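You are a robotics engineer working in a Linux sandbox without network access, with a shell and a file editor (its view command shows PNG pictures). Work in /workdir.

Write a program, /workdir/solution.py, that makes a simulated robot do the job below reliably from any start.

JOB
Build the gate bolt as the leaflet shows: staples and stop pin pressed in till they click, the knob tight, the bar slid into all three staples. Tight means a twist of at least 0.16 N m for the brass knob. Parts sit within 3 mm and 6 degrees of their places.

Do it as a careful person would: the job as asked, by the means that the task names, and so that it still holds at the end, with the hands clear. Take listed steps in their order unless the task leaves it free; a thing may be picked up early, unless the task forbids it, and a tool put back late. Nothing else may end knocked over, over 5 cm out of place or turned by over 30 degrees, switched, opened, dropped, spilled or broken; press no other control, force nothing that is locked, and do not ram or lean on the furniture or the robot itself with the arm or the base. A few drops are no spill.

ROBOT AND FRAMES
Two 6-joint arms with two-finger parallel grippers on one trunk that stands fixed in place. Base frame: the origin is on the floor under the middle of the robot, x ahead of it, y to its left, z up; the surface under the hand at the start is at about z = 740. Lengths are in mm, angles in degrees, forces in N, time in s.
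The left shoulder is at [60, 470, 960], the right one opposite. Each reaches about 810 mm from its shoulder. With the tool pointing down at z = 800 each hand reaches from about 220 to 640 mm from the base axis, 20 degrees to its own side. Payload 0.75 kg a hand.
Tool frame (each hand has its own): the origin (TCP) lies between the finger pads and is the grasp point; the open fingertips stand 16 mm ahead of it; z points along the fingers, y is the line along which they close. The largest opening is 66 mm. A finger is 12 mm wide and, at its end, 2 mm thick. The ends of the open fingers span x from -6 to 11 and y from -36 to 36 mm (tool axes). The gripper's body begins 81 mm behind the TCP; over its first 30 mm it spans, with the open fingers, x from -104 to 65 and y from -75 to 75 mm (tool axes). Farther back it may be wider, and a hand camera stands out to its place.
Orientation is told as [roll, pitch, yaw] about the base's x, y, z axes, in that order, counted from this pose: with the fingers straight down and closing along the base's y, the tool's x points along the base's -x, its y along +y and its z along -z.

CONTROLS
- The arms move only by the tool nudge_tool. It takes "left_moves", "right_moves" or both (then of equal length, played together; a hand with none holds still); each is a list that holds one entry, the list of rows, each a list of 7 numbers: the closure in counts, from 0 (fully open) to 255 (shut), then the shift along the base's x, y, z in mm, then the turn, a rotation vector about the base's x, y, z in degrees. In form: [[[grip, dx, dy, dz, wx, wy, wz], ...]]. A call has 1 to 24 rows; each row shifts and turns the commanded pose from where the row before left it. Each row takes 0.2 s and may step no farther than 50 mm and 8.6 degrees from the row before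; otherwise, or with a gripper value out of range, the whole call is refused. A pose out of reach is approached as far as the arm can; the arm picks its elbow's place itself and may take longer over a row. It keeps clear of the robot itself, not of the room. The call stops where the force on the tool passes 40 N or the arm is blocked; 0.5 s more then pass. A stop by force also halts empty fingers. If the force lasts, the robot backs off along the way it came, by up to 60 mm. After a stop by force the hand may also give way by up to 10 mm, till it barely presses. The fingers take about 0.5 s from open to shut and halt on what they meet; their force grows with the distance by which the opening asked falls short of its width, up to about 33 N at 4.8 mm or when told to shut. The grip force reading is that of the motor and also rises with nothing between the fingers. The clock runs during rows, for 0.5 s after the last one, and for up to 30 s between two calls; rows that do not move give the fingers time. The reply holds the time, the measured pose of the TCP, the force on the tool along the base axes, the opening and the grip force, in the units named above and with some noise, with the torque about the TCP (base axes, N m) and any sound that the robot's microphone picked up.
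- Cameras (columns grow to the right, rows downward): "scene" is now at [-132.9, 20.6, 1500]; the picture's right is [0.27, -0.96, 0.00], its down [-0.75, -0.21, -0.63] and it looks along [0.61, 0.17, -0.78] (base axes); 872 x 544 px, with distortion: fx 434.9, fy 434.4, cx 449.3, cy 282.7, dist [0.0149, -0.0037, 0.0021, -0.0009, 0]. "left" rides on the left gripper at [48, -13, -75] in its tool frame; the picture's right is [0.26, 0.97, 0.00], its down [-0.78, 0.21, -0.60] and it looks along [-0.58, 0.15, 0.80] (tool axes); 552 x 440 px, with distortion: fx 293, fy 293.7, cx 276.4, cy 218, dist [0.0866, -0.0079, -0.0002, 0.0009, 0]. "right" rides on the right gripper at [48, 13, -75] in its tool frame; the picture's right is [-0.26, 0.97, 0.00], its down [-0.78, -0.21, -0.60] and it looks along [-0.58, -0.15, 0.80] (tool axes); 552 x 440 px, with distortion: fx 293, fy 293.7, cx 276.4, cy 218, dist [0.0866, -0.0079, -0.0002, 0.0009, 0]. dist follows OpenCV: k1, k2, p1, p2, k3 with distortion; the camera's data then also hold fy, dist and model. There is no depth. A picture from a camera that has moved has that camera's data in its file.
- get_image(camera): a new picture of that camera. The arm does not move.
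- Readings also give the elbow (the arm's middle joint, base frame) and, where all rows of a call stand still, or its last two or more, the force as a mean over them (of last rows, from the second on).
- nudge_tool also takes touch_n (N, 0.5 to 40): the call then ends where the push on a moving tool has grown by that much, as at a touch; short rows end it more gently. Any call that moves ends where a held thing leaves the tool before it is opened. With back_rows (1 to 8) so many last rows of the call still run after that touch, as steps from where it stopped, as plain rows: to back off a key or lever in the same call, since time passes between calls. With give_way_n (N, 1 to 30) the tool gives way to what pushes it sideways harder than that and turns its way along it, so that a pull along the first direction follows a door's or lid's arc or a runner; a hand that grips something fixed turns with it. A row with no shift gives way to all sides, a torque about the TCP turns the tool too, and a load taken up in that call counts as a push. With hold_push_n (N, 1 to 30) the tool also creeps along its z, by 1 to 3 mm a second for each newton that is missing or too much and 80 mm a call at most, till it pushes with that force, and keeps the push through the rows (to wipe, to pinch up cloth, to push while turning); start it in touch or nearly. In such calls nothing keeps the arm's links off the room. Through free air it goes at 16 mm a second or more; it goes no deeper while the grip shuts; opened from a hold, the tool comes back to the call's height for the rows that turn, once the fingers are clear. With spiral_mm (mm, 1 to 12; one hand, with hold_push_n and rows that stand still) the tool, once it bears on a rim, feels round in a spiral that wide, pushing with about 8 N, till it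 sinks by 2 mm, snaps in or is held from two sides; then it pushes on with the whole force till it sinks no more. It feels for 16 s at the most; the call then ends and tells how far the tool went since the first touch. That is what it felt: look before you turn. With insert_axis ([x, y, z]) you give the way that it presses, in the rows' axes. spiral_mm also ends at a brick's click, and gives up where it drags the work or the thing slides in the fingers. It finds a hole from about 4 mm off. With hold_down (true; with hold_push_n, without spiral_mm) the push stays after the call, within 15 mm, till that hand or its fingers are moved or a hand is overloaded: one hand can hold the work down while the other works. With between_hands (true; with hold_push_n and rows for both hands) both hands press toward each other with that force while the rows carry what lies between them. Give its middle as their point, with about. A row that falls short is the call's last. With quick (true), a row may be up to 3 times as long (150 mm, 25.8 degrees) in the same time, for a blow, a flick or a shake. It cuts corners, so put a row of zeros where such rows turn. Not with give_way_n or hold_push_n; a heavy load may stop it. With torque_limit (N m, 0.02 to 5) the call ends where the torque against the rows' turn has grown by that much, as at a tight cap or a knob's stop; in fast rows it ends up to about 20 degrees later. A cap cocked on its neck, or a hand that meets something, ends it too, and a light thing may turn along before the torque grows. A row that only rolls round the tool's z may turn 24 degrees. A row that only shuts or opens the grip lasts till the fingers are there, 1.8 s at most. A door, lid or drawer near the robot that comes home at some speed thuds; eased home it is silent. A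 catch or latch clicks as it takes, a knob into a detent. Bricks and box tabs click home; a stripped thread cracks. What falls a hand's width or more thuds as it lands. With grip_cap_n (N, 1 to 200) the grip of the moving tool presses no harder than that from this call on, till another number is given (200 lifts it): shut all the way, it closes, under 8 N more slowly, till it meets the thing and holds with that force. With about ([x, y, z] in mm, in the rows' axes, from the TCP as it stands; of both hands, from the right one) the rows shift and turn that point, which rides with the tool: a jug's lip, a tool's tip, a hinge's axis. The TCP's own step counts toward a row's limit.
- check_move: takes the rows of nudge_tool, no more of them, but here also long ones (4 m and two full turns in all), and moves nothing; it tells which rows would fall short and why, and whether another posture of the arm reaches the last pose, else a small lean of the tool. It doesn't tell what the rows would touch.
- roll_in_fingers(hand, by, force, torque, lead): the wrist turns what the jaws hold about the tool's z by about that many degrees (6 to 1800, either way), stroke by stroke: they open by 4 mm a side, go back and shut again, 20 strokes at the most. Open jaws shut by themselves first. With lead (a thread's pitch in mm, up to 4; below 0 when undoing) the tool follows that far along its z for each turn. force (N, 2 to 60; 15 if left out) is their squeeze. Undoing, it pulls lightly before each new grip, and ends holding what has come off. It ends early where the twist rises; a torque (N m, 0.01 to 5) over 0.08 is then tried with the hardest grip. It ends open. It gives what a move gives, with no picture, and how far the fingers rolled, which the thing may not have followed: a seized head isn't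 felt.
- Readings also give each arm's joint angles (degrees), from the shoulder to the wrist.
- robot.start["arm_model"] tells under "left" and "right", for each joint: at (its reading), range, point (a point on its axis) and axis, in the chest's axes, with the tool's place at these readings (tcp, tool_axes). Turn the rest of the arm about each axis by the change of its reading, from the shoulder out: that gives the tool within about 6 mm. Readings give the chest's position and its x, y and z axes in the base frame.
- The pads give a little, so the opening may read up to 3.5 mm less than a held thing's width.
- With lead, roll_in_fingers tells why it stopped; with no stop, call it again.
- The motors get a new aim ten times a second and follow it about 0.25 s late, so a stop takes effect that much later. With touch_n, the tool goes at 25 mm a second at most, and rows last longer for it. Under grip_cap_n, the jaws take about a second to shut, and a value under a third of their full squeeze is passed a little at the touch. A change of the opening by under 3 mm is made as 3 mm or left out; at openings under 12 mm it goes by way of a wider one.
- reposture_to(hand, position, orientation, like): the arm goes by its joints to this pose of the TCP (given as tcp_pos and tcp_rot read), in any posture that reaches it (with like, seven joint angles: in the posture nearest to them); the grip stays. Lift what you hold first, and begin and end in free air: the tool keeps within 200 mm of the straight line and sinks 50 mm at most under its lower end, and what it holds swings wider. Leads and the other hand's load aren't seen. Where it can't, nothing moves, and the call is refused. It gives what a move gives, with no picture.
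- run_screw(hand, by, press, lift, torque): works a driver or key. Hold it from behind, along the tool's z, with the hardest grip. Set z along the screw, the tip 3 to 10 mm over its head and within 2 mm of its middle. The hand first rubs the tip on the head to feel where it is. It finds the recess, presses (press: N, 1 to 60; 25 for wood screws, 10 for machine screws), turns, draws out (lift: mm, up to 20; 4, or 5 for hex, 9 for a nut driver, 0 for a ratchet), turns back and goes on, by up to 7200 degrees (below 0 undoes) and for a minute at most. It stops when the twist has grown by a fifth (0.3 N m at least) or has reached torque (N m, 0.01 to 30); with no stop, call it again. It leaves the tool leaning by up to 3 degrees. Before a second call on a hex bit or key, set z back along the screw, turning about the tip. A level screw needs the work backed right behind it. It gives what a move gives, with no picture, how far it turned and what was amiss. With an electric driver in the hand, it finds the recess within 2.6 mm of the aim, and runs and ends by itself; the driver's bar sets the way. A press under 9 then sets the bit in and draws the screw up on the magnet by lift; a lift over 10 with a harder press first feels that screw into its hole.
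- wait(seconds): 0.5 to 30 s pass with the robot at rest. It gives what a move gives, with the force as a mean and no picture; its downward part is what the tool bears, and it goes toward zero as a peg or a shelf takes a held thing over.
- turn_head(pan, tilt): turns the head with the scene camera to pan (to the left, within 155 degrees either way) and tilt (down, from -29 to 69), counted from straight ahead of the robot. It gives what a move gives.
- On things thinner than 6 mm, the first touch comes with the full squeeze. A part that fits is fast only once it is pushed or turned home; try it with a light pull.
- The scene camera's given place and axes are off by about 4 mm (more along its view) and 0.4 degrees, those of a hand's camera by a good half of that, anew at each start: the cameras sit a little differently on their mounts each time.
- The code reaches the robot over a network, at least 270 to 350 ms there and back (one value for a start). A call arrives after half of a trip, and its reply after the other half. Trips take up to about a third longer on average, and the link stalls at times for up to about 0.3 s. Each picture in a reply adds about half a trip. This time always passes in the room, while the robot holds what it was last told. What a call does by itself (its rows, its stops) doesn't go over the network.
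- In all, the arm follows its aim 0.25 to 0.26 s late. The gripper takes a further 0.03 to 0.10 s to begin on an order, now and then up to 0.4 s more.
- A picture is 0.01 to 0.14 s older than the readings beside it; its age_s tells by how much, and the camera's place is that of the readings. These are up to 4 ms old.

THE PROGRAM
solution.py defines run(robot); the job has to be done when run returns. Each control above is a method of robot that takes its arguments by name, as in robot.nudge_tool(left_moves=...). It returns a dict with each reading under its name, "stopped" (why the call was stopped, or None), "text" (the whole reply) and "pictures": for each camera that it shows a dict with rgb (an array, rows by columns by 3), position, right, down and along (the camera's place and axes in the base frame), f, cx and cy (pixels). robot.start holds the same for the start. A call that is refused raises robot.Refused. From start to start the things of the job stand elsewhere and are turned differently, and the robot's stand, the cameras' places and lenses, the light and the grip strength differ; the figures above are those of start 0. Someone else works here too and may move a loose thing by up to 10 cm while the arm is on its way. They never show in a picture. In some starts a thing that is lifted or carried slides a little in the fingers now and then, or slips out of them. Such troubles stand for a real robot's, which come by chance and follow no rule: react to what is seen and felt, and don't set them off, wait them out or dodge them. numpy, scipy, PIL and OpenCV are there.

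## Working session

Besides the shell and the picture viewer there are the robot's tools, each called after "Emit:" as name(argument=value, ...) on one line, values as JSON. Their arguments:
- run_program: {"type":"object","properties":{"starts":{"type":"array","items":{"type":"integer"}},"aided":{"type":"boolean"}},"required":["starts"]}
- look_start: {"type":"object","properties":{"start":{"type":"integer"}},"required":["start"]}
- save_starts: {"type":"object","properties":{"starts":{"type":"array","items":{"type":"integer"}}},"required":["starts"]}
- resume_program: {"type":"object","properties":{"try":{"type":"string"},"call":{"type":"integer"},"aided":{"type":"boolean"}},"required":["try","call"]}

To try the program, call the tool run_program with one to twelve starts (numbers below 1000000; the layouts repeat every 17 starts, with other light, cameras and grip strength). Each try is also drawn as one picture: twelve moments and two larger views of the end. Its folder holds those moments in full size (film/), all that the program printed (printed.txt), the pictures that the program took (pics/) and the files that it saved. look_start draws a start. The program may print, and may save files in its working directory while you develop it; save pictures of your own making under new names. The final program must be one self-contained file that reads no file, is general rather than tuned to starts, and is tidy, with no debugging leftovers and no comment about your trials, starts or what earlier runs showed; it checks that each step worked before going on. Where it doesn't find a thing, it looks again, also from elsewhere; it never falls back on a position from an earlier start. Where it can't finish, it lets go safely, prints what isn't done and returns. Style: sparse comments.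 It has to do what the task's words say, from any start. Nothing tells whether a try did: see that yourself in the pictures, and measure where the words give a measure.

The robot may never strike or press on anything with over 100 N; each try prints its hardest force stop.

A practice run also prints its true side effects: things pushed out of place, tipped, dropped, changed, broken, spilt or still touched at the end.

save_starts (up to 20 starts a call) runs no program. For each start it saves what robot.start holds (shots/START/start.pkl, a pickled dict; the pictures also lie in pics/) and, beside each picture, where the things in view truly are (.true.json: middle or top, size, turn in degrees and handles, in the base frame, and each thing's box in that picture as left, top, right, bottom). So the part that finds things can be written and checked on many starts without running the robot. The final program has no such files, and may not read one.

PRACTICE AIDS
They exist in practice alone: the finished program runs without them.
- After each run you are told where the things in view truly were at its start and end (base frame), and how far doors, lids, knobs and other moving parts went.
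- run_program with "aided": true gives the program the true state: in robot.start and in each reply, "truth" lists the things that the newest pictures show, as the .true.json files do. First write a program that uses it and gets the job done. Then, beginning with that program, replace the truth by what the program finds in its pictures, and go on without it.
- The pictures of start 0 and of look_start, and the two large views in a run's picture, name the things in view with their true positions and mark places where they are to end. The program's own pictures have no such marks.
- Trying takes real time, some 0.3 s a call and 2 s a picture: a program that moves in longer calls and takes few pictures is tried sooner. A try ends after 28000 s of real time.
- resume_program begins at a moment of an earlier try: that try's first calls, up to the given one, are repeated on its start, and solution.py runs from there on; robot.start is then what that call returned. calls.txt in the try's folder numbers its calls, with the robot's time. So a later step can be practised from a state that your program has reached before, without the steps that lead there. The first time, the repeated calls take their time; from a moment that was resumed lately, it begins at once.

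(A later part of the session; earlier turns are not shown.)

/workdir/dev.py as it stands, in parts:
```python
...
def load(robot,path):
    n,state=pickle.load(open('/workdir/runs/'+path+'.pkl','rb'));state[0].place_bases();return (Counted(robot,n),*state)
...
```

```bash
cd /workdir && cat src/e_arm.py src/f_room.py dev.py
```

```text
REACH = 585.0
SLACK = np.array([0.33, 0.9, 0.5, 0.15, 0.15, 0.35])
STIFFNESS = np.array([80, 220, 260, 55, 75, 30]) * RAD


class Trouble(Exception):
    pass


class Arm:
    """One arm. Poses given to it and taken from it are true poses, corrected by its calibration."""

    def __init__(self, robot, hand, cal):
        self.robot, self.hand, self.cal = robot, hand, cal
        self.grip, self.sounds = 0, []
        self.read(robot.start)
        self.aim, self.bias = self.q.copy(), np.zeros(6)

    def read(self, reply):
        self.reply = reply
        tilt = Rotation.from_euler('xyz', reply[self.hand + '_tcp_rot'], degrees=True).as_matrix()
        q = np.delete(np.array(reply[self.hand + '_joint angles'], float), 2)
        self.q = joints_at(self.hand, pose(reply[self.hand + '_tcp_pos'], tilt) @ DOWN, q)
        self.opening = reply[self.hand + '_opening']
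        self.sounds += [line for line in reply['text'].splitlines() if line.startswith('heard')]

    @property
    def tool(self):
        return self.pose_at(self.q)

    @property
    def tip(self):
        return apply(self.tool, TIP)

    def pose_at(self, q):
        return self.cal.base[self.hand] @ forward(self.hand, q + self.cal.of(self.hand)[:6])[0]

    def solve(self, M):
        q = inverse(self.hand, self.cal.unbase[self.hand] @ M)
        return None if q is None else q - self.cal.of(self.hand)[:6]

    def ease(self, *poses):
        """How far the postures stay from the joints' limits and from a straight elbow or wrist, in degrees."""
        least = 90
        for M in poses:
            q = self.solve(M)
            if q is None:
                return -40 - (norm(apply(M, -HAND * EZ) - shoulder(self.hand)) - REACH) / 5
            waist, lift, elbow, roll, pitch, spin = q.tolist()
            least = min(least, 120 - abs(waist), 2 * (66 - lift), lift + 60, elbow - 36, 165 - elbow,
                        160 - abs(roll), 1.5 * (pitch - 16), 121 - pitch, 168 - abs(spin))
        return least

    def look(self):
        view = View(self.robot.get_image(camera=self.hand)['pictures'][self.hand])
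        view.camera, view.state = self.hand, joints_at(self.hand, view.told @ inv(MOUNT[self.hand]), self.q)
        view.eye = self.cal.eye(self.hand, view.state)[0]
        view.tool = view.eye @ inv(self.cal.mount(self.hand))
        view.hidden = view.mask(placed(fingers(self.opening), view.tool), 3)
        return view

    def send(self, aims, still=0, **options):
        """Commands a series of joint angles. Returns why the move was stopped, if it was."""
        steps, last = [], self.aim
        for aim in aims:
            poses = [forward(self.hand, q)[0] for q in [last] + self.sweep(aim, last, 45, 8)]
            steps += [np.r_[b[:3, 3] - a[:3, 3], rotvec(b[:3, :3] @ a[:3, :3].T)] for a, b in zip(poses, poses[1:])]
            last = aim
        rows = [[float(self.grip)] + [round(float(x), 3) for x in step] for step in steps + [np.zeros(6)] * still]
        self.aim = last
        for k in range(0, len(rows), 24):
            self.read(self.robot.nudge_tool(**{self.hand + '_moves': [rows[k:k + 24]]}, **options))
            if self.reply['stopped']:
                self.aim, self.bias = self.q.copy(), np.zeros(6)
                return self.reply['stopped']

    def follow(self, path, share=0.7, **options):
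        """Each joint is led by its friction slack while it moves. What it then still misses is kept as its bias."""
        points = forward(self.hand, path[-1])[1]
        slack = share * SLACK * [1, 0.2 + 0.8 * norm((points[3] - points[0])[:2]) / 480, 1, 1, 1, 1]
        lead, last, aims = np.zeros(6), self.q, []
        for q in path:
            step = q - last
            lead = lead + np.clip(abs(step) / 0.05, 0, 1) ** 2 * (np.sign(step) * slack - lead)
            aims.append(q + self.bias + lead)
            last = q
        stopped = self.send(aims + [aims[-1]] * 2 + [path[-1] + self.bias], **options)
        self.bias = self.aim - self.q
        return stopped

    def line(self, M, step=25, swing=5):
        A = self.tool
        far, turned = gap(A, M)
        n = int(np.ceil(max(far / step, turned / swing, 1)))
        path = [self.solve(between(A, M, t)) for t in np.arange(1, n + 1) / n]
        if any(q is None for q in path):
            raise Trouble('a pose is out of reach')
        return list(np.unwrap([self.q] + path, axis=0, period=360)[1:])

    def sweep(self, q1, q0=None, step=35, swing=6.5):
        q0 = self.q if q0 is None else q0
        parts = 8 if abs(q1 - q0).max() > 10 else 1
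        poses = [forward(self.hand, q0 + (q1 - q0) * t)[0] for t in np.linspace(0, 1, parts + 1)]
        rate = max(max(far / step, turned / swing) for far, turned in map(gap, poses, poses[1:]))
        n = int(np.ceil(max(parts * rate, 1)))
        return [q0 + (q1 - q0) * t for t in np.arange(1, n + 1) / n]

    def raised(self, q, height):
        """The joints for the same pose higher up, drawn in as far as the reach demands."""
        M = shift(z=height) @ self.pose_at(q)
        wrist = apply(M, -HAND * EZ) - shoulder(self.hand)
        M[:3, 3] -= wrist * max(0, 1 - REACH / norm(wrist))
        high = self.solve(M)
        return q + wrap(high - q) if height else q

    def route(self, goal, things, load=None):
        """Joint angles that lead to the goal, over the things where need be."""
        X = np.r_[BODY, finger_points(self.opening), np.zeros((0, 3)) if load is None else load]
        room = lambda qs: clearance(spread([self.pose_at(q) for q in qs], X), things)
        need = min(30, room([self.q]) - 1, room([goal]) - 1)
        best = None
        for rise, fall in ((0, 0), (40, 40), (80, 80), (80, 140), (140, 80), (140, 140), (200, 200)):
            a, b = self.raised(self.q, rise), self.raised(goal, fall)
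            middle = self.sweep(b, a)
            path = (self.sweep(a) if rise else []) + middle + (self.sweep(goal, b) if fall else [])
            margin = min(room(path) - need, room(middle) - min(35, 10 + 2.5 * len(middle)))
            if best is None or margin > best[0]:
                best = margin, path
            if margin >= 0:
                break
        return best[1]

    def travel(self, M, things, load=None):
        goal = self.solve(M)
        if goal is None:
            raise Trouble('a pose is out of reach')
        return self.follow(self.route(goal, things, load))

    def miss(self, M, point=TIP):
        return np.r_[apply(M, point) - apply(self.tool, point), rotvec(M[:3, :3] @ self.tool[:3, :3].T)]

    def trim(self, M, point, tolerance):
        """The joint angles that bring a point of the tool to its place, moving the stickier joints least."""
        A, points, axes = forward(self.hand, self.q + self.cal.of(self.hand)[:6])
        J = np.c_[np.cross(axes, apply(A, point) - points) * RAD, axes].T / tolerance[:, None]
        miss, best = self.miss(M, point) / tolerance, None
        for big in itertools.product((0, 1), repeat=3):
            free = np.r_[big, 1, 1, 1]
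            step = solve((J * free).T @ (J * free) + 0.1 * np.eye(6), (J * free).T @ miss)
            cost = norm(miss - J @ step) ** 2 + 0.35 * sum(big)
            if best is None or cost < best[0]:
                best = cost, self.q + step
        return best[1]

    def settle(self, M, within=0.7, height=None, point=TIP, tries=7):
        tolerance = np.array([within, within, height or within, 1.5 * within + 0.3, 1.5 * within + 0.3, within + 0.1])
        for _ in range(tries):
            miss = self.miss(M, point)
            if max(norm(miss[:2]) / within, *abs(miss / tolerance)) < 1:
                return True
            far = norm(miss[:3]) > 4 or norm(miss[3:]) > 3
            if self.follow(self.line(M, 8, 3) if far else [self.trim(M, point, tolerance)]):
                break
        return False

    def lean(self, force, point=TIP):
        """The joint offsets that make a point of the tool push with a force."""
        M, points, axes = forward(self.hand, self.q)
        return np.cross(axes, apply(M, point) - points) @ force / 1000 / STIFFNESS

    def open_to(self, width):
        self.grip = float(np.clip(255 * (1 - width / 65.9), 0, 255))
        return self.send([], still=4)


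class Thing:
    def __init__(self, name, shape, M, solids=None):
        self.name, self.shape, self.pose = name, shape, M
        solids = solids or [X for X, material in shape if material != 'hole']
        self.lo, self.hi = np.array([X.min(0) for X in solids]), np.array([X.max(0) for X in solids])
        self.skin = np.concatenate([lattice(*np.c_[lo, hi].ravel(), 12) for lo, hi in zip(self.lo, self.hi)])
        self.middle = (self.lo.min(0) + self.hi.max(0)) / 2
        self.radius = norm(self.hi.max(0) - self.middle)

    @property
    def centre(self):
        return apply(self.pose, self.middle)

    def at(self, M):
        other = copy.copy(self)
        other.pose = M
        return other

    def distance(self, X, horizon=60):
        X = X[norm(X - self.centre, axis=1) < self.radius + horizon]
        if not len(X):
            return horizon
        X = apply(inv(self.pose), X)[:, None]
        out = np.maximum(self.lo - X, X - self.hi)
        return min(horizon, (norm(np.maximum(out, 0), axis=2) + np.minimum(out.max(2), 0)).min())


def spread(poses, X):
    poses = np.reshape(poses, (-1, 4, 4))
    return (np.einsum('pij,nj->pni', poses[:, :3, :3], X) + poses[:, None, :3, 3]).reshape(-1, 3)


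def finger_points(opening):
    return np.concatenate([FINGER * [1, s, 1] + [0, s * opening / 2, 0] for s in (1, -1)])


def clearance(X, things, table=True):
    return min([X[:, 2].min() - TABLE if table else 60] + [thing.distance(X) for thing in things])


def grasp(point, approach, closing):
    """The tool's pose with the ends of the fingers at a point."""
    z = np.asarray(approach, float) / norm(approach)
    y = closing - z * (z @ closing)
    R = np.c_[np.cross(y, z), y, z] / [norm(y), norm(y), 1]
    return pose(point - R @ TIP, R)
import sys,pickle,glob,time,json,os
for _f in sorted(glob.glob('/workdir/src/*.py')): exec(compile(open(_f).read(),_f,'exec'))
np.set_printoptions(precision=2,suppress=True,linewidth=170)
def log(*a):
    with open('log.txt','a') as f: print(*a,file=f)
def draw(v,shape,z=2,im=None,col=(0,0,255)):
    if im is None:im=cv2.resize((255*(v.rgb[:,:,::-1]/255)**.75).astype(np.uint8),None,fx=z,fy=z,interpolation=cv2.INTER_CUBIC)
    for u in v.outline(shape)[1]:cv2.circle(im,tuple(np.round(((u+.5)*z-.5)*8).astype(int)),5,col,-1,cv2.LINE_AA,3)
    return im
def cut(im,uv,z,w,h=None):
    h=h or w;return cv2.getRectSubPix(im,(w,h),(float(uv[0]*z),float(uv[1]*z)))
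def sheet(ims,cols,out='/workdir/v/a.png'):
    ims=list(ims)
    H=max(i.shape[0] for i in ims);W=max(i.shape[1] for i in ims)
    ims=[np.pad(i,((0,H-i.shape[0]),(0,W-i.shape[1]),(0,0))) for i in ims]
    while len(ims)%cols:ims.append(np.zeros_like(ims[0]))
    cv2.imwrite(out,np.vstack([np.hstack(ims[k:k+cols]) for k in range(0,len(ims),cols)]))
def pack(v):
    return dict(rgb=v.rgb,position=v.told[:3,3],right=v.told[:3,0],down=v.told[:3,1],along=v.told[:3,2],f=v.K[0,0],fy=v.K[1,1],cx=v.K[0,2],cy=v.K[1,2],dist=v.dist,extra={k:getattr(v,k) for k in ('camera','state','eye','opening','tool','hidden') if hasattr(v,k)})
def unpack(p):
    v=View(p);v.__dict__.update(p.get('extra',{}));return v
def roughmask(v):
    m=((v.maps['steel']>.6)&(v.maps['light']<np.percentile(v.maps['light'],2)+1.1)).astype(np.uint8);t=np.zeros_like(m)
    for poly in ([(0,110),(180,110),(180,170),(20,440),(0,440)],[(320,195),(335,162),(380,165),(552,260),(552,440),(380,440)]):
        p=np.array(poly)
        if v.camera=='right':p=p*[-1,1]+[552,0]
        cv2.fillPoly(t,[p],1)
    v.hidden=cv2.dilate(m&t,np.ones((7,7),np.uint8));return v
class Counted:
    def __init__(s,r,n=0):s.r=r;s.n=n;s.start=r.start;s.Refused=r.Refused
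    def __getattr__(s,k):
        f=getattr(s.r,k)
        def g(**a):
            s.n+=1;r=f(**a);s.last=r
            if isinstance(r,dict) and r.get('truth'):s.truth=r['truth']
            return r
        return g
    def __getstate__(s):return {'n':s.n}
    def __setstate__(s,d):s.__dict__.update(d)

KIND={'oak show board':BOARD,'back plate':BACK,'keeper plate':KEEPER,'slide bar':BAR,'guide staple':STAPLE,'brass knob':KNOB,'stop pin':PIN,'plate rest':REST,'staple rack':RACK}
def from_truth(t):
    n=t['name'];c=np.array(t['centre'],float);Z=turn(z=t['yaw'])
    if n=='leaflet':return None
    if n in('guide staple','brass knob','stop pin'):M=pose(c)@Z@turn(y=90)@shift(z={'g':-1.1,'b':-12.8,'s':-5}[n[0]])
    elif n=='oak show board':M=pose([c[0],c[1],768])@Z
    elif n=='slide bar':M=pose(c)@Z
    else:M=pose(c)@Z@shift(z=-t['size'][2]/2)
    return Thing(n,KIND[n],M,[box(-95,95,-9,9,-6,6)] if n=='slide bar' else None)
def snap(a,name):
    v=a.look();pickle.dump(pack(v),open(f'view_{name}.pkl','wb'));return v
def show(a,tag=''):
    r=a.reply;h=a.hand
    log(tag,'tip',apply(a.tool,TIP),'F',np.array(r[h+'_wrist_force']),'M',np.array(r[h+'_moment']),'o',a.opening,'g',r[h+'_grasp_force'],'t',r['t'],'stop',r['stopped'])
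def save(name,robot,*state):pickle.dump((robot.n,state),open(f'ck_{name}.pkl','wb'));log('ck',name,robot.n)
def tru(robot,name):
    return [(t['centre'],t['yaw'],t['tilt'],t['foot_top_z']) for t in robot.truth if name in t['name']]
def film(a,name,shapes=()):
    v=snap(a,name);im=draw(v,[],2)
    for s in shapes:im=draw(v,s,2,im)
    cv2.imwrite(f'f_{name}.png',im);return v

def best(a,cands):
    return max(cands,key=lambda c:min(a.ease(c[0]),25)-c[1])[0]
def sound(a):
    t=[l for l in a.reply['text'].split('\n') if not l.startswith(('left','right','chest','head','t:'))]
    if t:log('   TEXT',t)
def load(robot,path):
    n,state=pickle.load(open('/workdir/runs/'+path+'.pkl','rb'));state[0].place_bases();return (Counted(robot,n),*state)
def resume_arm(robot,h,cal):
    a=Arm(robot,h,cal);a.grip=int(np.clip(255*(1-a.opening/65.9),0,255)) if robot.start[h+'_grasp_force']<10 else 255;return a
```

```bash
cd /workdir && ls; ls runs; ls runs/014_start0 runs/015_start0; cat solution.py; ls *.py; cat runs/015_start0/solution.py 2>/dev/null | head -120
```

```text
__pycache__
arm1.py
ba.py
crop.py
dev.py
kin.py
lib0.py
mont.py
pics
plot.py
runs
shots
solution.py
src
start0
t1.pkl
t1.py
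t2.pkl
t2.py
t3.pkl
t3.py
t4.py
t5.py
t8.pkl
v
vis0.py
vis1.py
002_start1
003_start3
004_start3
005_start3
006_start11
006_start4
007_start11
007_start4
008_start1
008_start11
009_start0
010_start0
011_start0
012_start0
013_start0
014_start0
015_start0
016_start0
runs/014_start0:
calls.txt
ck_dragged.pkl
ck_keeper.pkl
f_k1.png
f_k2.png
f_k3.png
f_k4.png
film
film.png
log.txt
pics
printed.txt
solution.py
view_k1.pkl
view_k2.pkl
view_k3.pkl
view_k4.pkl
view_peg.pkl

runs/015_start0:
calls.txt
ck_hover.pkl
ck_press.pkl
f_s0.png
f_s1.png
f_s2.png
f_s3.png
f_s4.png
f_s5.png
film
film.png
log.txt
pics
printed.txt
solution.py
view_s0.pkl
view_s1.pkl
view_s2.pkl
view_s3.pkl
view_s4.pkl
view_s5.pkl
import sys;sys.path.insert(0,'/workdir')
from dev import *
def run(robot):
    robot,cal,things=load(robot,'014_start0/ck_keeper')
    a=resume_arm(robot,'left',cal);rng=np.random.default_rng(0);res={}
    for i in range(30):
        tilt=(0,50)[i%2];G=grasp([rng.uniform(430,540),rng.uniform(60,220),830],rot([-tilt,0,0])@-EZ,-EX if tilt else EY)
        if a.ease(G)<5:continue
        mode=(i//2)%3;share=(.7,.7,.85)[mode]
        a.travel(shift(z=20)@G,things);a.follow(a.line(G,8,3));tol=np.array([.6,.6,1.2,1.2,1.2,.7]);e=[a.miss(G)]
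        for k in range(4):
            a.follow(a.line(G,8,3) if mode==0 or k==0 else [a.trim(G,TIP,tol)],share);e.append(a.miss(G))
        for k in range(1,4):
            M=shift(z=-2.5*k)@G;a.follow(a.line(M,8,3) if mode==0 else [a.trim(M,TIP,tol)],share);e.append(a.miss(M))
        e=np.array(e);log(mode,tilt,norm(e[:,:2],axis=1),e[:,2]);res.setdefault(mode,[]).append(e)
    for m,e in res.items():e=np.array(e);log(m,'rms xy',np.sqrt((e[...,:2]**2).sum(2).mean(0)),'z',np.sqrt((e[...,2]**2).mean(0)),'rot',np.sqrt((e[...,3:]**2).sum(2).mean(0)))
arm1.py
ba.py
crop.py
dev.py
kin.py
lib0.py
mont.py
plot.py
solution.py
t1.py
t2.py
t3.py
t4.py
t5.py
vis0.py
vis1.py
import sys;sys.path.insert(0,'/workdir')
from dev import *
def run(robot):
    robot,cal,things=load(robot,'014_start0/ck_keeper')
    a=resume_arm(robot,'left',cal);T={t.name:t for t in things};B=T['oak show board'].pose
    S=[t for t in things if t.name=='guide staple' and t.pose[1,3]>100][0];others=[t for t in things if t is not S]
    a.grip=0;a.travel(best(a,[(grasp(S.centre+[0,0,50],-EZ,rot([0,0,y])@EX),0) for y in range(0,360,30)]),things);v=a.look()
    f=max((fit([v],STAPLE,S.pose@turn(x=d),[8,8,.5,.5,.5,10]) for d in(0,180)),key=lambda f:f.score);S.pose=f.pose;log('staple',f.score,S.pose[:3])
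    G=best(a,[(grasp(apply(S.pose,[0,0,8])-[0,0,3],-EZ,S.pose[:3,1]*s),0) for s in(1,-1)])
    a.grip=60;a.travel(shift(z=30)@G,others);a.settle(shift(z=14)@G,1.5);a.settle(G,1);H=inv(a.tool)@S.pose;a.shut(255);show(a,'shut');a.follow(a.line(shift(z=30)@a.tool))
    goal=pose([350,100,747],(0,0,wrap(90-heading(S.pose[:,2]))))@pose(r=S.pose[:3,:3]);G=goal@inv(H);log(a.solve(G))
    a.travel(shift(z=25)@G,others);a.settle(shift(z=6)@G,1.5);a.settle(shift(z=.5)@G,1);S.pose=a.tool@H;a.shut(60);a.follow(a.line(shift(z=30)@a.tool));S.pose[2,3]=747
    u=-S.pose[:3,2];A=40*RAD;z=-EZ*np.cos(A)+u*np.sin(A);tilted=lambda:grasp(apply(S.pose,[0,0,9]),z,np.cross(z,EZ))
    G=tilted();log(G[:3],a.solve(G))
    a.travel(shift(z=25)@G@shift(z=-25),others);v=a.look();f=fit([v],STAPLE,S.pose,[4,4,.3,.3,.3,5]);log('staple',f.score,untwist(inv(S.pose)@f.pose));S.pose=f.pose;film(a,'s0',[placed(STAPLE,S.pose)])
    u=-S.pose[:3,2];z=-EZ*np.cos(A)+u*np.sin(A);G=tilted()
    a.settle(shift(z=12)@G,1.5);a.settle(G,.7);show(a,'at');log(a.miss(G));H=inv(a.tool)@S.pose;a.shut(255);show(a,'shut');log(untwist(inv(H)@inv(a.tool)@S.pose));a.follow(a.line(shift(z=60)@a.tool))
    v=film(a,'s1',[placed(STAPLE,a.tool@H)]);f=fit([v],STAPLE,a.tool@H,[1,1,1,2,2,2],FINE);log('inhand',f.score,untwist(inv(a.tool@H)@f.pose))
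    goal=max((B@shift(102,0,5)@turn(z=d) for d in(0,180)),key=lambda g:ease(a.solve(g@inv(H))));log(a.solve(goal@inv(H)))
    a.travel(shift(z=45)@goal@inv(H),others,apply(H,S.skin));a.settle(shift(z=26)@goal@inv(H),1.5)
    v=film(a,'s2',[placed(STAPLE,a.tool@H),placed(BOARD,B)]);sh=[BOARD[0]]+BOARD[1:6]+BOARD[8:12]+placed(KEEPER,shift(102))
    f=fit([v.without(placed(STAPLE,a.tool@H))],sh,B,[2,2,.5,.1,.1,.5],FINE);log('board',f.score,untwist(inv(B)@f.pose))
    f=fit([v],STAPLE,a.tool@H,[1,1,1,2,2,2],FINE);log('inhand',f.score,untwist(inv(a.tool@H)@f.pose))
    save('hover',robot,cal,things,H,goal)
    a.settle(shift(z=18)@goal@inv(H),.6);log('hover',untwist(inv(goal)@a.tool@H));film(a,'s3',[placed(STAPLE,a.tool@H)])
    for z in(15,12,9,6,4,3):a.follow(a.line(shift(z=z)@goal@inv(H),3));log(z,untwist(inv(goal)@a.tool@H));show(a);sound(a)
    film(a,'s4',[placed(STAPLE,a.tool@H)])
    a.shut(90);a.follow(a.line(shift(z=25)@a.tool@shift(z=-15)));v=film(a,'s5',[placed(STAPLE,goal)]);log(tru(robot,'staple'),tru(robot,'board'))
    f=fit([v],STAPLE,shift(z=4)@goal,[.5,.5,4,1,3,1]);log('stands',f.score,untwist(inv(goal)@f.pose))
    S.pose=f.pose;top=apply(f.pose,[0,0,18.2]);rad=top-shoulder('left');rad[2]=0;tan=np.cross(EZ,rad/norm(rad))
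    G=best(a,[(grasp(top,rot(-tan*t)@-EZ,tan*s),t/2) for s in(1,-1) for t in(0,10,20,30)]);log(G[:3,2],a.solve(G))
    a.grip=255;a.travel(shift(z=25)@G,things);a.settle(shift(z=4)@G,.8);save('press',robot,cal,things,G)
    for F in(6,10,14,18,22,26,30):
        a.send([a.aim+(a.q+a.lean(-EZ*F)-a.aim)*s for s in(.5,1)],still=4);show(a,f'press {F}');sound(a)
    a.send([a.q],still=2);a.follow(a.line(shift(z=50)@a.tool));a.shut(0);film(a,'s6',[placed(STAPLE,goal)]);log(tru(robot,'staple'),tru(robot,'board'))
    S.pose=goal;save('staple',robot,cal,things)
```

View /workdir/start0/pics/000_scene.png

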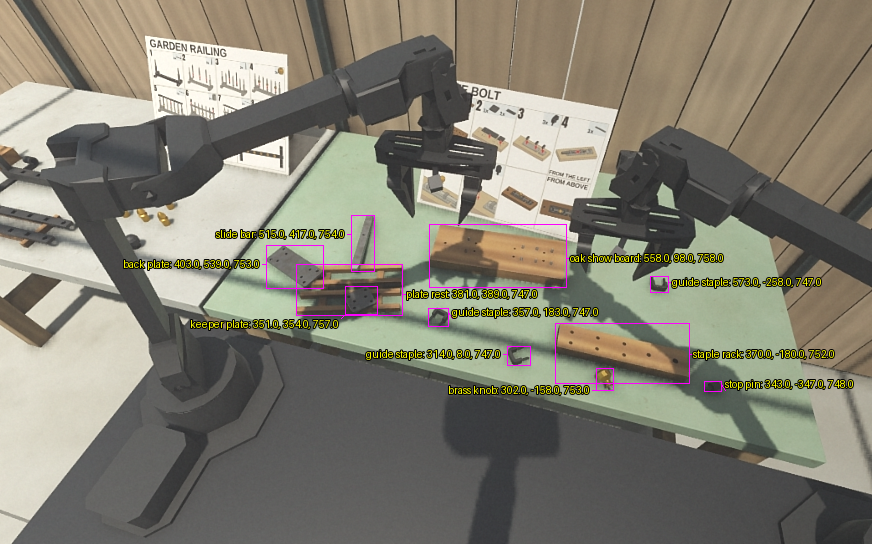

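```bash
cd /workdir && cat runs/014_start0/solution.py; cat runs/014_start0/log.txt | head -60; echo; cat runs/011_start0/solution.py; cat runs/015_start0/log.txt
```

```text
import sys;sys.path.insert(0,'/workdir')
from dev import *
def best(a,cands):
    return max(cands,key=lambda c:min(ease(a.solve(c[0])),25)-c[1])[0]
def run(robot):
    n,cal,aims,truth=pickle.load(open('/workdir/runs/011_start0/ck0.pkl','rb'));robot=Counted(robot,n)
    a=Arm(robot,'left',cal);things=[t for t in map(from_truth,truth) if t];T={t.name:t for t in things}
    B=cal.mark(0);a.grip=170
    def see_board(B):
        v=a.look();f=max((fit([v],BOARD,B,[30,30,.5,.2,.2,15],WIDE,nudged(B,np.r_[np.random.normal(size=2)*8*(j>0),0,0,0,np.random.normal()*5*(j>0)])) for j in range(8)),key=lambda f:f.score)
        log('board',f.score,f.pose[:3,3],heading(f.pose[:,0]),tru(robot,'board'));return f.pose
    for peg,to in(((53,-19),(490,95)),((-73,-19),(500,215))):
        p=apply(B,[*peg,2.5]);rad=p-shoulder('left');rad[2]=0;rad/=norm(rad);tan=np.cross(EZ,rad)
        G=best(a,[(grasp(p,rot(-tan*t)@-EZ,tan*s),t/2) for s in(1,-1) for t in(0,10,20,30)]);log(G[:3,2],a.solve(G))
        a.travel(shift(z=40)@G,things);a.settle(shift(z=12)@G,1.5);a.settle(G,.8);show(a,'at');log(a.miss(G))
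        a.shut(255);show(a,'shut');snap(a,'peg')
        G1=shift(*(np.array(to)-p[:2]))@G
        a.follow(a.line(G1,5));show(a,'pulled');log(a.miss(G1))
        a.shut(170);show(a,'open');a.follow(a.line(shift(z=90)@a.tool))
        r=(p-B[:3,3])[:2];d=np.array(to)-p[:2];log('r',r,'d',d);B0=B
        B=see_board(shift(*d*.8)@B);log('moved',B[:2,3]-B0[:2,3],heading(B[:,0])-heading(B0[:,0]))
    T['oak show board'].pose=B;save('dragged',robot,cal,things)
    # keeper
    K=T['keeper plate'];top=lambda M:best(a,[(M@grasp([0,0,1],rot(ax*t)@-EZ,ax*s),abs(t)/2) for ax in (EY,) for s in(1,-1) for t in(0,10,-10,20,-20)])
    a.grip=0;a.travel(shift(z=70)@top(K.pose),things);v=a.look()
    f=max((fit([v],KEEPER,K.pose@turn(z=d),[8,8,1,1,1,10]) for d in(0,90)),key=lambda f:f.score);K.pose=f.pose;log('keeper',f.score,K.pose[:3,3],tru(robot,'keeper'))
    cands=[]
    for ax in(EX,EY):
        for s in(1,-1):
            for t in(0,8,-8,15,-15):
                for fl in(0,180):
                    g=grasp([0,0,1],rot(ax*t)@-EZ,ax*s);goal=B@shift(102)@turn(z=fl)
                    cands.append((min(ease(a.solve(K.pose@g)),ease(a.solve(goal@g)),25)-abs(t)/2+min(clearance(spread(K.pose@g,finger_points(66)),[T['plate rest']]),3)*3,g,goal))
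    e,g,goal=max(cands,key=lambda c:c[0]);log(e,g)
    G=K.pose@g;a.travel(shift(z=40)@G,things);a.settle(shift(z=12)@G,1.5);a.settle(G,.8);show(a,'at');log(a.miss(G))
    H=inv(a.tool)@K.pose;a.shut(255);show(a,'shut');a.follow(a.line(shift(z=50)@a.tool));show(a,'lifted')
    v=film(a,'k1',[placed(KEEPER,a.tool@H)]);f=fit([v],KEEPER,a.tool@H,[3,3,3,5,5,5]);log('inhand',f.score,untwist(inv(a.tool@H)@f.pose));H=inv(a.tool)@f.pose
    a.travel(shift(z=30)@goal@inv(H),[t for t in things if t is not K]);a.settle(shift(z=22)@goal@inv(H),1.5)
    v=film(a,'k2',[placed(KEEPER,a.tool@H),placed(BOARD,B)]);f=fit([v.without(placed(KEEPER,a.tool@H))],BOARD,B,[3,3,1,.3,.3,1]);log('board',f.score,untwist(inv(B)@f.pose));goal=f.pose@inv(B)@goal;B=f.pose
    f=fit([v],KEEPER,a.tool@H,[1,1,1,2,2,2]);log('inhand',f.score,untwist(inv(a.tool@H)@f.pose));H=inv(a.tool)@f.pose
    a.settle(shift(z=11)@goal@inv(H),.6);log('hover',untwist(inv(goal)@a.tool@H))
    for z in(8,5,2,0,-1):a.follow(a.line(shift(z=z)@goal@inv(H),3));log(z,untwist(inv(goal)@a.tool@H));show(a)
    film(a,'k3',[placed(KEEPER,goal),placed(BOARD,B)])
    a.shut(10);a.follow(a.line(shift(z=70)@a.tool));film(a,'k4',[placed(KEEPER,goal),placed(BOARD,B)]);log(tru(robot,'keeper'),tru(robot,'board'))
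    K.pose=goal;T['oak show board'].pose=B;save('keeper',robot,cal,things)
[ 0.38 -0.33 -0.87] [42.38 51.83 65.74 -2.03 31.9  -0.98]
at tip [544.36  44.69 770.95] F [ 4.1 -4.4  0.5] M [ 0.04  0.03 -0.01] o 21.8 g 0.0 t 135.6 stop None
(array([-0.19, -0.1 ,  0.43]), np.float64(0.14656836784333926))
shut tip [544.68  45.13 770.84] F [ 2.1 -3.   0.6] M [0.02 0.1  0.02] o 5.4 g 32.9 t 137.4 stop None
pulled tip [489.72  91.62 770.99] F [ 5. -6.  0.] M [ 0.05 -0.1  -0.01] o 5.4 g 33.0 t 142.4 stop None
(array([-0.28, -3.38,  0.47]), np.float64(0.38751552345634005))
open tip [489.69  93.3  770.63] F [ 4.4 -4.3 -2.7] M [-0.07 -0.05  0.02] o 22.4 g 0.2 t 144.3 stop None
r [-14.78 -54.33] d [-54.55  50.21]
board 0.9257976412773132 [515.09 141.43 767.98] -96.68008712019389 [([514.0, 141.0, 758.0], -97.0, 0, [740.0, 777.0])]
moved [-44.25  42.32] -11.182990358755305
[ 0.15 -0.09 -0.98] [30.81 38.31 87.25 -2.07 43.92 -0.98]
at tip [503.75 217.42 769.54] F [-1.4  1.1  0.1] M [-0.11 -0.04 -0.01] o 22.4 g 0.0 t 167.4 stop None
(array([-0.95,  1.27, -0.92]), np.float64(0.3466755528651062))
shut tip [503.05 217.52 769.65] F [-7.   2.7 -0.1] M [-0.11 -0.07 -0.02] o 5.4 g 33.2 t 169.2 stop None
pulled tip [503.1  217.48 769.64] F [ 8.1 -4.5  0.4] M [0.12 0.14 0.12] o 5.4 g 32.6 t 171.4 stop None
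(array([ 3.1 ,  2.48, -0.82]), np.float64(0.3826574176615263))
open tip [502.96 216.57 769.46] F [ 7.3 -3.8 -2.1] M [0.09 0.12 0.01] o 22.4 g 0.1 t 173.3 stop None
r [-10.38  74.72] d [-4.71 -1.15]
board 0.9100955724716187 [514.71 141.54 767.9 ] -96.68429158747219 [([514.0, 141.0, 758.0], -97.0, 0, [740.0, 777.0])]
moved [-0.37  0.1 ] -0.004204467278299262
ck dragged 77
keeper 0.770344614982605 [351.11 354.12 754.06] [([351.0, 354.0, 757.0], 44.0, 0, [754.0, 759.0])]
1.099206171784985 [[-0.    1.    0.    0.  ]
 [ 0.97  0.    0.26 -7.57]
 [ 0.26  0.   -0.97 15.74]
 [ 0.    0.    0.    1.  ]]
at tip [352.72 354.   754.93] F [ 3.6 -1.9 -1.7] M [-0.02  0.11  0.  ] o 65.9 g 0.1 t 197.6 stop None
(array([ 1.61, -0.12, -0.13]), np.float64(0.3064766501083806))
shut tip [352.52 354.   755.43] F [ 1.5 -2.3 -0.5] M [0.02 0.01 0.04] o 51.2 g 32.9 t 199.4 stop None
lifted tip [350.29 354.11 805.04] F [-1.9 -0.5 -3.6] M [ 0.04 -0.02 -0.04] o 51.2 g 33.4 t 201.3 stop None
inhand 0.6579621434211731 [ 0.6  -0.08 -0.59 -0.2  -0.24  0.09]
board 0.8221571445465088 [-0.19  0.22 -0.03  0.05  0.03  0.02]
inhand 0.8527228832244873 [ 0.61  0.41 -2.98 -1.98  0.36 -0.08]
hover [ 0.82  0.44 12.75  0.17 -0.13 -0.01]
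8 [-0.38 -0.14  8.47  0.28 -0.12  0.03]
 tip [501.31  41.15 780.68] F [-7.6  8.9 -0.8] M [-0.09  0.01 -0.08] o 51.2 g 32.6 t 227.5 stop None
5 [ 0.17  0.08  6.44 -0.11 -0.03 -0.36]
 tip [501.49  40.59 778.67] F [-3.5  4.8  0.4] M [0.08 0.09 0.05] o 51.2 g 32.1 t 229.4 stop None
2 [ 0.27  0.76  6.06  0.28 -0.11  0.23]
 tip [502.13  40.4  778.28] F [-9.2 10.3  2.4] M [-0.08  0.01 -0.04] o 51.2 g 32.6 t 231.2 stop None
0 [ 0.33  0.97  5.66  0.28 -0.02  0.15]
 tip [502.33  40.31 777.87] F [-8.5  8.8  8.6] M [0.22 0.   0.01] o 51.2 g 32.2 t 233.3 stop None
-1 [ 0.64  1.52 -1.62  0.19 -0.21 -0.18]
 tip [502.86  39.96 770.6 ] F [-5.5  6.1  4.7] M [0.21 0.17 0.01] o 51.2 g 33.6 t 235.4 stop None
[([502.0, 39.0, 770.0], -97.0, 0, [768.0, 773.0])] [([514.0, 141.0, 758.0], -97.0, 0, [740.0, 777.0])]
ck keeper 111

import sys;sys.path.insert(0,'/workdir')
from dev import *
def lookpose(h,t,dist,R,up):
    c=MOUNT[h][:3,3];d=-c/norm(c)+[up,0,0];d/=norm(d)
    return pose(np.array(t)-R@(c+d*dist),R)
def run(robot):
    robot=Counted(robot)
    out=[];rng=np.random.default_rng(1);cal=Calibration()
    A={h:Arm(robot,h,cal) for h in SIDE}
    def park(a):a.follow(a.sweep(a.solve(shift(250,-480*SIDE[a.hand],1050)@DOWN)))
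    for a in A.values():park(a)
    r=robot.get_image(camera='scene');v=View(r['pictures']['scene']);v.camera='scene';v.state=v.told;truth=r['truth'];out.append(('scene',pack(v),truth))
    B=[t for t in truth if t['name']=='oak show board'][0]
    f=max((fit([v],BOARD,pose([*B['centre'][:2],768],(0,0,B['yaw']+d)),[20,20,20,1,1,5]) for d in(0,180)),key=lambda f:f.score)
    k=cal.new_mark(pose([*B['centre'][:2],768],(0,0,heading(f.pose[:,0]))));cal.add(v,k,f)
    def goto(a,t,d0,d1,up=.3):
        for _ in range(300):
            R=(turn(z=rng.uniform(-110,110))@turn(x=rng.uniform(-15,15))@turn(y=rng.uniform(-30,40))@DOWN)[:3,:3]
            M=lookpose(a.hand,t,rng.uniform(d0,d1),R,rng.uniform(0,up));q=a.solve(M)
            pts=apply(M,[[0,35,16],[0,-35,16],[65,0,-80],[-104,0,-90]])
            if q is None or q[2]<40 or not 20<q[4]<115 or abs(q[5])>160 or pts[:,2].min()<795 or pts[:,0].max()>650:continue
            up_=a.raised(a.q,50);q1=a.raised(q,50)
            if up_ is None or q1 is None or min(a.pose_at(x)[2,3] for x in a.sweep(q1,up_))<840:continue
            a.follow(a.sweep(up_)+a.sweep(q1,up_)+a.sweep(q,q1));return True
    for h,a in A.items():
        for i in range(9):
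            if not goto(a,apply(cal.mark(k),[rng.uniform(-80,80),0,0]),180,300,.6):continue
            v=roughmask(a.look());C=cal.expect(v,k);best=None
            for j in range(14):
                f=fit([v],BOARD,cal.mark(k),[30,30,30,8,8,8],WIDE,nudged(cal.mark(k),rng.multivariate_normal(np.zeros(6),C)*(j>0)))
                if best is None or f.score>best.score:best=f
                if best.score>.85:break
            log(h,best.score,untwist(inv(cal.mark(k))@best.pose),np.sqrt(np.diag(C)))
            if best.score>.75:cal.add(v,k,best)
            out.append(('board',pack(v),None))
        log(cal.of(h))
        a.follow(a.sweep(a.raised(a.q,60)));park(a)
    pickle.dump((robot.n,cal,{h:a.aim for h,a in A.items()},truth),open('ck0.pkl','wb'));log('ck',robot.n)
    L,R=A['left'],A['right']
    # left gripper pointing towards -y/+x, seen from above by the right camera
    for roll in (0,90,180,-90):
        M=shift(400,40,890)@turn(z=-60)@turn(y=-90)@DOWN@turn(z=roll)
        q=L.solve(M);log(roll,q)
        if abs(q[5])>178:q[5]=np.sign(q[5])*175
        L.follow(L.sweep(q));L.grip=0 if roll in(0,90) else 255;L.send([],still=4)
        for back,dist in((10,170),(90,260)):
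            t=apply(L.tool,[0,0,-back]);Rr=(turn(z=70)@turn(y=-30)@DOWN)[:3,:3]
            best=None
            for yaw in range(-180,180,10):
                c=MOUNT['right'];E=pose(t+[0,0,dist+60],(turn(z=yaw)@turn(x=180))[:3,:3]);M=E@inv(c);q=R.solve(M)
                if q is None or q[2]<38 or not 15<q[4]<118 or abs(q[5])>160:continue
                cost=abs(q[5])/3+abs(q[3])/2+abs(q[4]-70)
                if best is None or cost<best[0]:best=cost,q
            if best:R.follow(R.sweep(best[1]));out.append(('grip',pack(R.look()),(L.tool,L.opening)))
    pickle.dump(out,open('log.pkl','wb'))
staple 0.5011571645736694 [[ -0.     0.34   0.94 355.89]
 [ -0.     0.94  -0.34 182.85]
 [ -1.    -0.     0.   747.  ]]
shut tip [361.96 180.24 744.16] F [-4.3  3.2 -0.1] M [-0.06 -0.08 -0.07] o 31.0 g 32.3 t 256.2 stop None
[ 52.28  38.68  92.18  -2.25  48.69 140.37]
[[ -0.    -1.    -0.   350.25]
 [ -0.77   0.    -0.64 122.51]
 [  0.64   0.    -0.77 757.17]] [ 38.14  34.36 116.96  84.44  30.35  47.54]
staple 0.6763045787811279 [ 0.03 -0.42  0.75 -0.44 -0.    0.  ]
at tip [348.67 110.68 746.52] F [-2.3  1.3 -0.5] M [ 0.08 -0.1   0.1 ] o 50.9 g 0.1 t 301.3 stop None
(array([-1.92,  0.51, -0.46]), np.float64(0.5953499803082581))
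shut tip [349.14 110.82 746.35] F [-1.8  1.9 -0.9] M [-0.05 -0.05  0.  ] o 31.0 g 32.5 t 303.2 stop None
[-0.2   0.49 -0.14  0.09  0.2  -0.  ]
inhand 0.801120936870575 [-0.6   1.65 -0.4  -0.74 -0.01 -0.48]
[  31.18   54.71   67.78   59.98   51.87 -105.08]
board 0.9362059831619263 [ 0.31  0.67  0.12 -0.04  0.   -0.06]
inhand 0.9242077469825745 [-0.11  1.72  0.12 -0.83 -0.78 -1.23]
ck hover 149
hover [ 0.22 -0.55 18.13 -0.23 -0.15  0.04]
15 [-0.62  0.18 14.32 -0.08  0.25 -0.1 ]
 tip [505.2   40.25 796.68] F [-2.8  2.   0. ] M [ 0.03  0.01 -0.2 ] o 31.0 g 32.7 t 324.9 stop None
12 [-0.22 -1.48 11.65 -0.08  0.05  0.02]
 tip [503.51  40.09 794.01] F [-7.1  4.1  1.6] M [ 0.09 -0.05  0.05] o 31.0 g 33.3 t 326.6 stop None
9 [ 0.37 -0.81  9.3   0.12 -0.16 -0.14]
 tip [504.08  39.46 791.67] F [-7.1  3.6  1. ] M [-0.03 -0.01  0.04] o 31.0 g 33.3 t 328.5 stop None
6 [ 0.62 -0.47  9.51 -0.29 -0.13  0.3 ]
 tip [504.45  39.17 791.86] F [-6.9  5.   4.8] M [0.09 0.21 0.11] o 31.0 g 33.3 t 330.3 stop None
4 [ 3.37 -0.25  9.47 -0.02 -0.66 -0.5 ]
 tip [504.31  36.48 791.83] F [-10.8   8.2   7.5] M [0.06 0.02 0.13] o 31.0 g 32.9 t 332.2 stop None
3 [ 4.56 -0.47  8.65  0.43 -0.78 -0.45]
 tip [503.89  35.35 791.03] F [ 2.1 -0.1  7.6] M [-0.06  0.38 -0.3 ] o 31.0 g 32.9 t 334.2 stop None
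[([501.0, 39.0, 776.0], 84.0, 0, [758.0, 793.0]), ([573.0, -258.0, 747.0], 4.0, 90, [740.0, 754.0]), ([314.0, 8.0, 747.0], -56.0, 90, [740.0, 754.0]), ([370.0, -180.0, 752.0], -90.0, 0, [740.0, 764.0])] [([514.0, 141.0, 758.0], -97.0, 0, [740.0, 777.0])]
stands 0.5321524739265442 [ 0.22 -0.05  1.54 -0.08 -0.13 -0.06]
[ 0.25 -0.24 -0.94] [45.24 49.65 62.22 -2.04 47.6  -0.97]
ck press 168
press 6 tip [501.59  40.21 794.27] F [-3.5  3.1  3.7] M [-0.14 -0.02  0.03] o 0.0 g 26.0 t 356.2 stop None
press 10 tip [501.72  40.19 793.77] F [ 4.5 -5.2 10.2] M [-0.08  0.    0.08] o 0.0 g 25.7 t 358.3 stop None
press 14 tip [501.4   40.47 793.68] F [ 3.4 -4.7 13.1] M [0.03 0.18 0.07] o 0.0 g 25.8 t 360.3 stop None
press 18 tip [501.27  40.52 792.9 ] F [ 7.6 -9.  14.9] M [0.04 0.09 0.08] o 0.0 g 26.0 t 362.4 stop None
   TEXT ['heard: snap']
press 22 tip [501.31  40.54 792.73] F [ 7.6 -7.8 19.7] M [0.07 0.11 0.08] o 0.0 g 26.4 t 364.4 stop None
press 26 tip [501.38  40.49 792.65] F [ 6.5 -7.4 23.7] M [0.05 0.11 0.1 ] o 0.0 g 25.9 t 366.5 stop None
press 30 tip [501.39  40.56 792.56] F [ 11.8 -11.9  30. ] M [0.14 0.28 0.07] o 0.0 g 25.5 t 368.5 stop None
```

```bash
cd /workdir && python -c "
import json,glob
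for s in range(17):
    f=glob.glob(f'shots/{s}/pics/*scene*.true.json')[0]
    T=json.load(open(f))
    if isinstance(T,dict): T=T.get('things',T)
    if s==0: print(T[0])
    print(s,' | '.join(f\"{t['name'].split()[-1] if 'plate' not in t['name'] else t['name'][:4]} {t['centre'][0]:.0f},{t['centre'][1]:.0f},{t['centre'][2]:.0f} y{t['yaw']:.0f} t{t.get('tilt',0):.0f}\" for t in T))
"; cat plot.py mont.py
```

```text
{'name': 'oak show board', 'centre': [558.0, 98.0, 758.0], 'size': [300.0, 116.0, 37.0], 'yaw': -86.0, 'tilt': 0, 'foot_top_z': [740.0, 777.0], 'box': [429, 224, 566, 287]}
0 board 558,98,758 y-86 t0 | back 403,539,753 y66 t8 | keep 351,354,757 y44 t0 | bar 515,417,754 y-168 t5 | staple 357,183,747 y163 t90 | staple 573,-258,747 y4 t90 | staple 314,8,747 y-56 t90 | knob 302,-158,753 y-145 t90 | pin 343,-347,748 y-60 t90 | rack 370,-180,752 y-90 t0 | plat 381,389,747 y-72 t0
1 board 617,76,758 y93 t0 | back 386,53,742 y-88 t0 | keep 338,427,752 y43 t16 | bar 601,393,746 y49 t0 | staple 394,-456,747 y-49 t90 | staple 475,-156,747 y56 t90 | staple 481,-55,747 y140 t90 | knob 312,-34,753 y-157 t90 | pin 321,-304,748 y81 t90 | rack 370,-230,752 y-90 t0 | plat 398,364,747 y-110 t0
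2 board 556,-43,758 y-104 t0 | back 608,263,742 y-127 t0 | keep 461,340,756 y52 t0 | bar 367,10,746 y-49 t0 | staple 619,-275,747 y34 t90 | staple 373,-108,747 y-127 t90 | staple 302,-325,747 y12 t90 | knob 316,-144,753 y93 t90 | pin 576,-272,748 y-49 t90 | rack 370,-280,752 y-90 t0 | plat 381,267,747 y-105 t0
3 board 587,124,758 y-87 t0 | back 360,586,755 y135 t9 | keep 626,372,742 y-104 t0 | bar 358,379,760 y-25 t0 | staple 445,164,747 y-145 t90 | staple 305,-180,747 y-6 t90 | staple 409,81,747 y-5 t90 | knob 304,4,753 y-123 t90 | pin 403,-235,748 y-90 t90 | rack 370,-80,752 y-90 t0 | plat 373,467,747 y-87 t0
4 board 515,62,758 y-95 t0 | back 339,459,756 y-156 t0 | keep 289,119,742 y73 t0 | bar 501,345,746 y-80 t0 | staple 536,-141,747 y137 t90 | staple 362,112,747 y-90 t90 | staple 447,-230,747 y41 t90 | knob 269,-255,753 y-89 t90 | pin 271,17,748 y2 t90 | rack 320,-180,752 y-90 t0 | plat 345,370,747 y-90 t0
5 board 561,76,758 y-93 t0 | back 429,516,756 y-12 t0 | keep 331,182,742 y-77 t0 | bar 439,348,756 y97 t41 | staple 328,82,747 y113 t90 | staple 445,92,747 y44 t90 | staple 552,-176,747 y-156 t90 | knob 304,-191,753 y-82 t90 | pin 435,-180,748 y162 t90 | rack 370,-180,752 y-90 t0
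6 board 547,-26,758 y81 t0 | back 443,372,756 y-45 t0 | keep 417,17,742 y99 t0 | bar 365,220,746 y155 t0 | staple 312,82,747 y-98 t90 | staple 386,115,747 y-127 t90 | staple 414,-51,747 y-103 t90 | knob 305,46,753 y-88 t90 | pin 353,-128,748 y142 t90 | rack 307,-128,752 y-90 t0 | plat 478,377,747 y-65 t0
7 board 542,-3,758 y-87 t0 | back 515,388,751 y169 t7 | keep 430,550,742 y31 t0 | bar 353,125,746 y97 t0 | staple 470,-386,747 y83 t90 | staple 302,-293,747 y7 t90 | staple 552,-262,747 y4 t90 | knob 330,-43,753 y-73 t90 | pin 325,-161,748 y-38 t90 | rack 370,-180,752 y-90 t0 | plat 402,354,747 y-99 t0
8 board 529,125,758 y155 t0 | back 476,468,751 y-167 t7 | keep 467,346,752 y116 t16 | bar 299,296,746 y-82 t0 | staple 310,105,747 y-126 t90 | staple 533,-219,747 y143 t90 | staple 523,-126,747 y77 t90 | knob 321,-362,753 y-5 t90 | pin 504,-25,748 y86 t90 | plat 380,389,747 y-81 t0 | rack 370,-180,752 y-90 t0
9 board 546,180,758 y-101 t0 | back 515,557,756 y31 t0 | keep 403,259,742 y103 t0 | bar 467,371,749 y-4 t90 | staple 317,-200,747 y2 t90 | staple 315,146,747 y152 t90 | staple 410,146,747 y-149 t90 | knob 384,-266,753 y119 t90 | pin 462,-213,748 y-77 t90 | rack 370,-80,752 y-90 t0 | plat 460,500,747 y-93 t0
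10 board 525,160,758 y-90 t0 | back 539,494,742 y-62 t0 | keep 308,307,742 y-174 t0 | bar 330,166,746 y-105 t0 | staple 643,91,747 y64 t90 | staple 496,-123,747 y115 t90 | staple 412,101,747 y104 t90 | knob 526,-29,753 y-118 t90 | pin 347,-261,748 y-58 t90 | rack 370,-80,752 y-90 t0 | plat 395,470,747 y-90 t0
11 board 499,173,758 y-174 t0 | back 313,386,756 y90 t0 | keep 575,420,742 y122 t0 | bar 544,295,746 y-11 t0 | staple 296,-182,747 y-157 t90 | staple 316,46,747 y113 t90 | staple 551,35,747 y47 t90 | knob 428,-216,753 y-139 t90 | pin 303,-93,748 y-118 t90 | rack 370,-180,752 y-90 t0 | plat 370,390,747 y-92 t0
12 board 559,133,758 y79 t0 | back 410,581,756 y-171 t0 | keep 356,268,742 y-4 t0 | bar 530,403,746 y-101 t0 | staple 348,109,747 y-176 t90 | staple 386,-277,747 y-37 t90 | staple 325,-108,747 y-84 t90 | knob 302,-51,753 y60 t90 | pin 450,-75,748 y16 t90 | rack 370,-80,752 y-90 t0
13 board 617,202,758 y-89 t0 | back 420,537,756 y-147 t0 | keep 336,312,742 y-140 t0 | bar 445,275,746 y62 t0 | staple 374,-242,747 y94 t90 | staple 298,204,747 y110 t90 | staple 345,131,747 y34 t90 | knob 434,-168,753 y-138 t90 | pin 535,-27,748 y93 t90 | rack 399,-62,752 y-96 t0
14 board 511,-42,758 y-95 t0 | back 339,-6,742 y-122 t0 | keep 581,233,742 y152 t0 | bar 351,284,760 y-91 t22 | staple 565,-299,747 y172 t90 | staple 294,-302,747 y124 t90 | staple 296,-144,747 y161 t90 | knob 438,-255,753 y69 t90 | pin 391,-118,748 y118 t90 | rack 370,-280,752 y-90 t0 | plat 362,242,747 y-85 t0
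15 board 566,-16,758 y-91 t0 | back 368,379,753 y49 t7 | keep 345,174,756 y-176 t0 | bar 593,228,746 y-154 t0 | staple 295,-233,747 y68 t90 | staple 376,41,747 y-43 t90 | staple 458,5,747 y140 t90 | knob 358,-79,753 y65 t90 | pin 475,-229,748 y-83 t90 | rack 370,-280,752 y-90 t0 | plat 370,238,747 y-99 t0
16 board 590,-94,758 y107 t0 | back 507,357,756 y96 t10 | keep 503,173,756 y-54 t0 | bar 326,74,746 y-108 t0 | staple 448,-44,747 y-85 t90 | staple 308,-97,747 y122 t90 | staple 569,-315,747 y-81 t90 | knob 383,-130,753 y22 t90 | pin 467,-168,748 y-15 t90 | rack 353,-271,752 y-93 t0 | plat 507,240,747 y-71 t0
import cv2,numpy as np
COL=[(0,0,220),(0,150,0),(220,0,0),(0,140,220),(180,0,180),(0,0,0),(150,150,0)]
def panel(series,title='',W=900,H=220,dots=False):
    im=np.full((H,W,3),255,np.uint8)
    ss=[(np.arange(len(s)),np.array(s)) if not isinstance(s,tuple) else (np.array(s[0]),np.array(s[1])) for s in series]
    X=np.concatenate([s[0] for s in ss]);Y=np.concatenate([s[1] for s in ss])
    x0,x1,y0,y1=X.min(),X.max()+1e-9,Y.min(),Y.max()+1e-9
    f=lambda x,y:np.c_[50+(x-x0)/(x1-x0)*(W-60),H-15-(y-y0)/(y1-y0)*(H-30)].astype(np.int32)
    for t in np.linspace(y0,y1,5):
        p=f(np.array([x0,x1]),np.array([t,t]));cv2.line(im,p[0],p[1],(225,)*3);cv2.putText(im,'%.2f'%t,(0,p[0][1]+4),0,.38,(0,0,0))
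    for t in np.linspace(x0,x1,6)[:-1]:
        p=f(np.array([t]),np.array([y0]));cv2.putText(im,'%.1f'%t,(p[0][0],H-2),0,.35,(0,0,0))
    for k,(x,y) in enumerate(ss):
        if dots:
            for p in f(x,y):cv2.circle(im,p,2,COL[k%7],-1)
        else:cv2.polylines(im,[f(x,y)],False,COL[k%7])
    cv2.putText(im,title,(60,12),0,.45,(0,0,0));return im
def grid(ps,cols,out):
    while len(ps)%cols:ps.append(np.full_like(ps[0],255))
    cv2.imwrite(out,np.vstack([np.hstack(ps[k:k+cols]) for k in range(0,len(ps),cols)]))
import sys,cv2,numpy as np
# usage: mont.py out cols scale [rot] files...
out=sys.argv[1];cols=int(sys.argv[2]);sc=float(sys.argv[3]);fs=sys.argv[4:]
rot=False
if fs[0]=='rot':rot=True;fs=fs[1:]
ims=[]
for f in fs:
    i=cv2.imread(f)
    if rot:i=i[::-1,::-1].copy()
    i=cv2.resize(i,None,fx=sc,fy=sc,interpolation=cv2.INTER_CUBIC if sc>1 else cv2.INTER_AREA)
    cv2.putText(i,f.split('/')[-1][:-4],(3,14),0,.5,(0,0,255),1)
    ims.append(i)
H=max(i.shape[0] for i in ims);W=max(i.shape[1] for i in ims)
ims=[np.pad(i,((0,H-i.shape[0]),(0,W-i.shape[1]),(0,0))) for i in ims]
while len(ims)%cols:ims.append(np.zeros_like(ims[0]))
cv2.imwrite(out,np.vstack([np.hstack(ims[k:k+cols]) for k in range(0,len(ims),cols)]))
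```

```bash
cd /workdir && python mont.py v/a.png 3 0.5 runs/015_start0/f_s0.png runs/015_start0/f_s2.png runs/015_start0/f_s4.png runs/015_start0/f_s5.png runs/014_start0/f_k2.png runs/014_start0/f_k4.png; ls runs/003_start3/pics runs/004_start3/pics | head -50
```

```text
runs/003_start3/pics:
000_left.json
000_left.png
000_right.json
000_right.png
000_scene.json
000_scene.png
004_scene.json
004_scene.png
006_left.json
006_left.png
009_left.json
009_left.png
011_left.json
011_left.png
013_left.json
013_left.png
016_left.json
016_left.png
018_left.json
018_left.png
020_left.json
020_left.png

runs/004_start3/pics:
000_left.json
000_left.png
000_right.json
000_right.png
000_scene.json
000_scene.png
006_left.json
006_left.png
010_left.json
010_left.png
013_left.json
013_left.png
017_left.json
017_left.png
020_left.json
020_left.png
024_left.json
024_left.png
027_left.json
027_left.png
031_left.json
031_left.png
036_left.json
036_left.png
039_left.json
```

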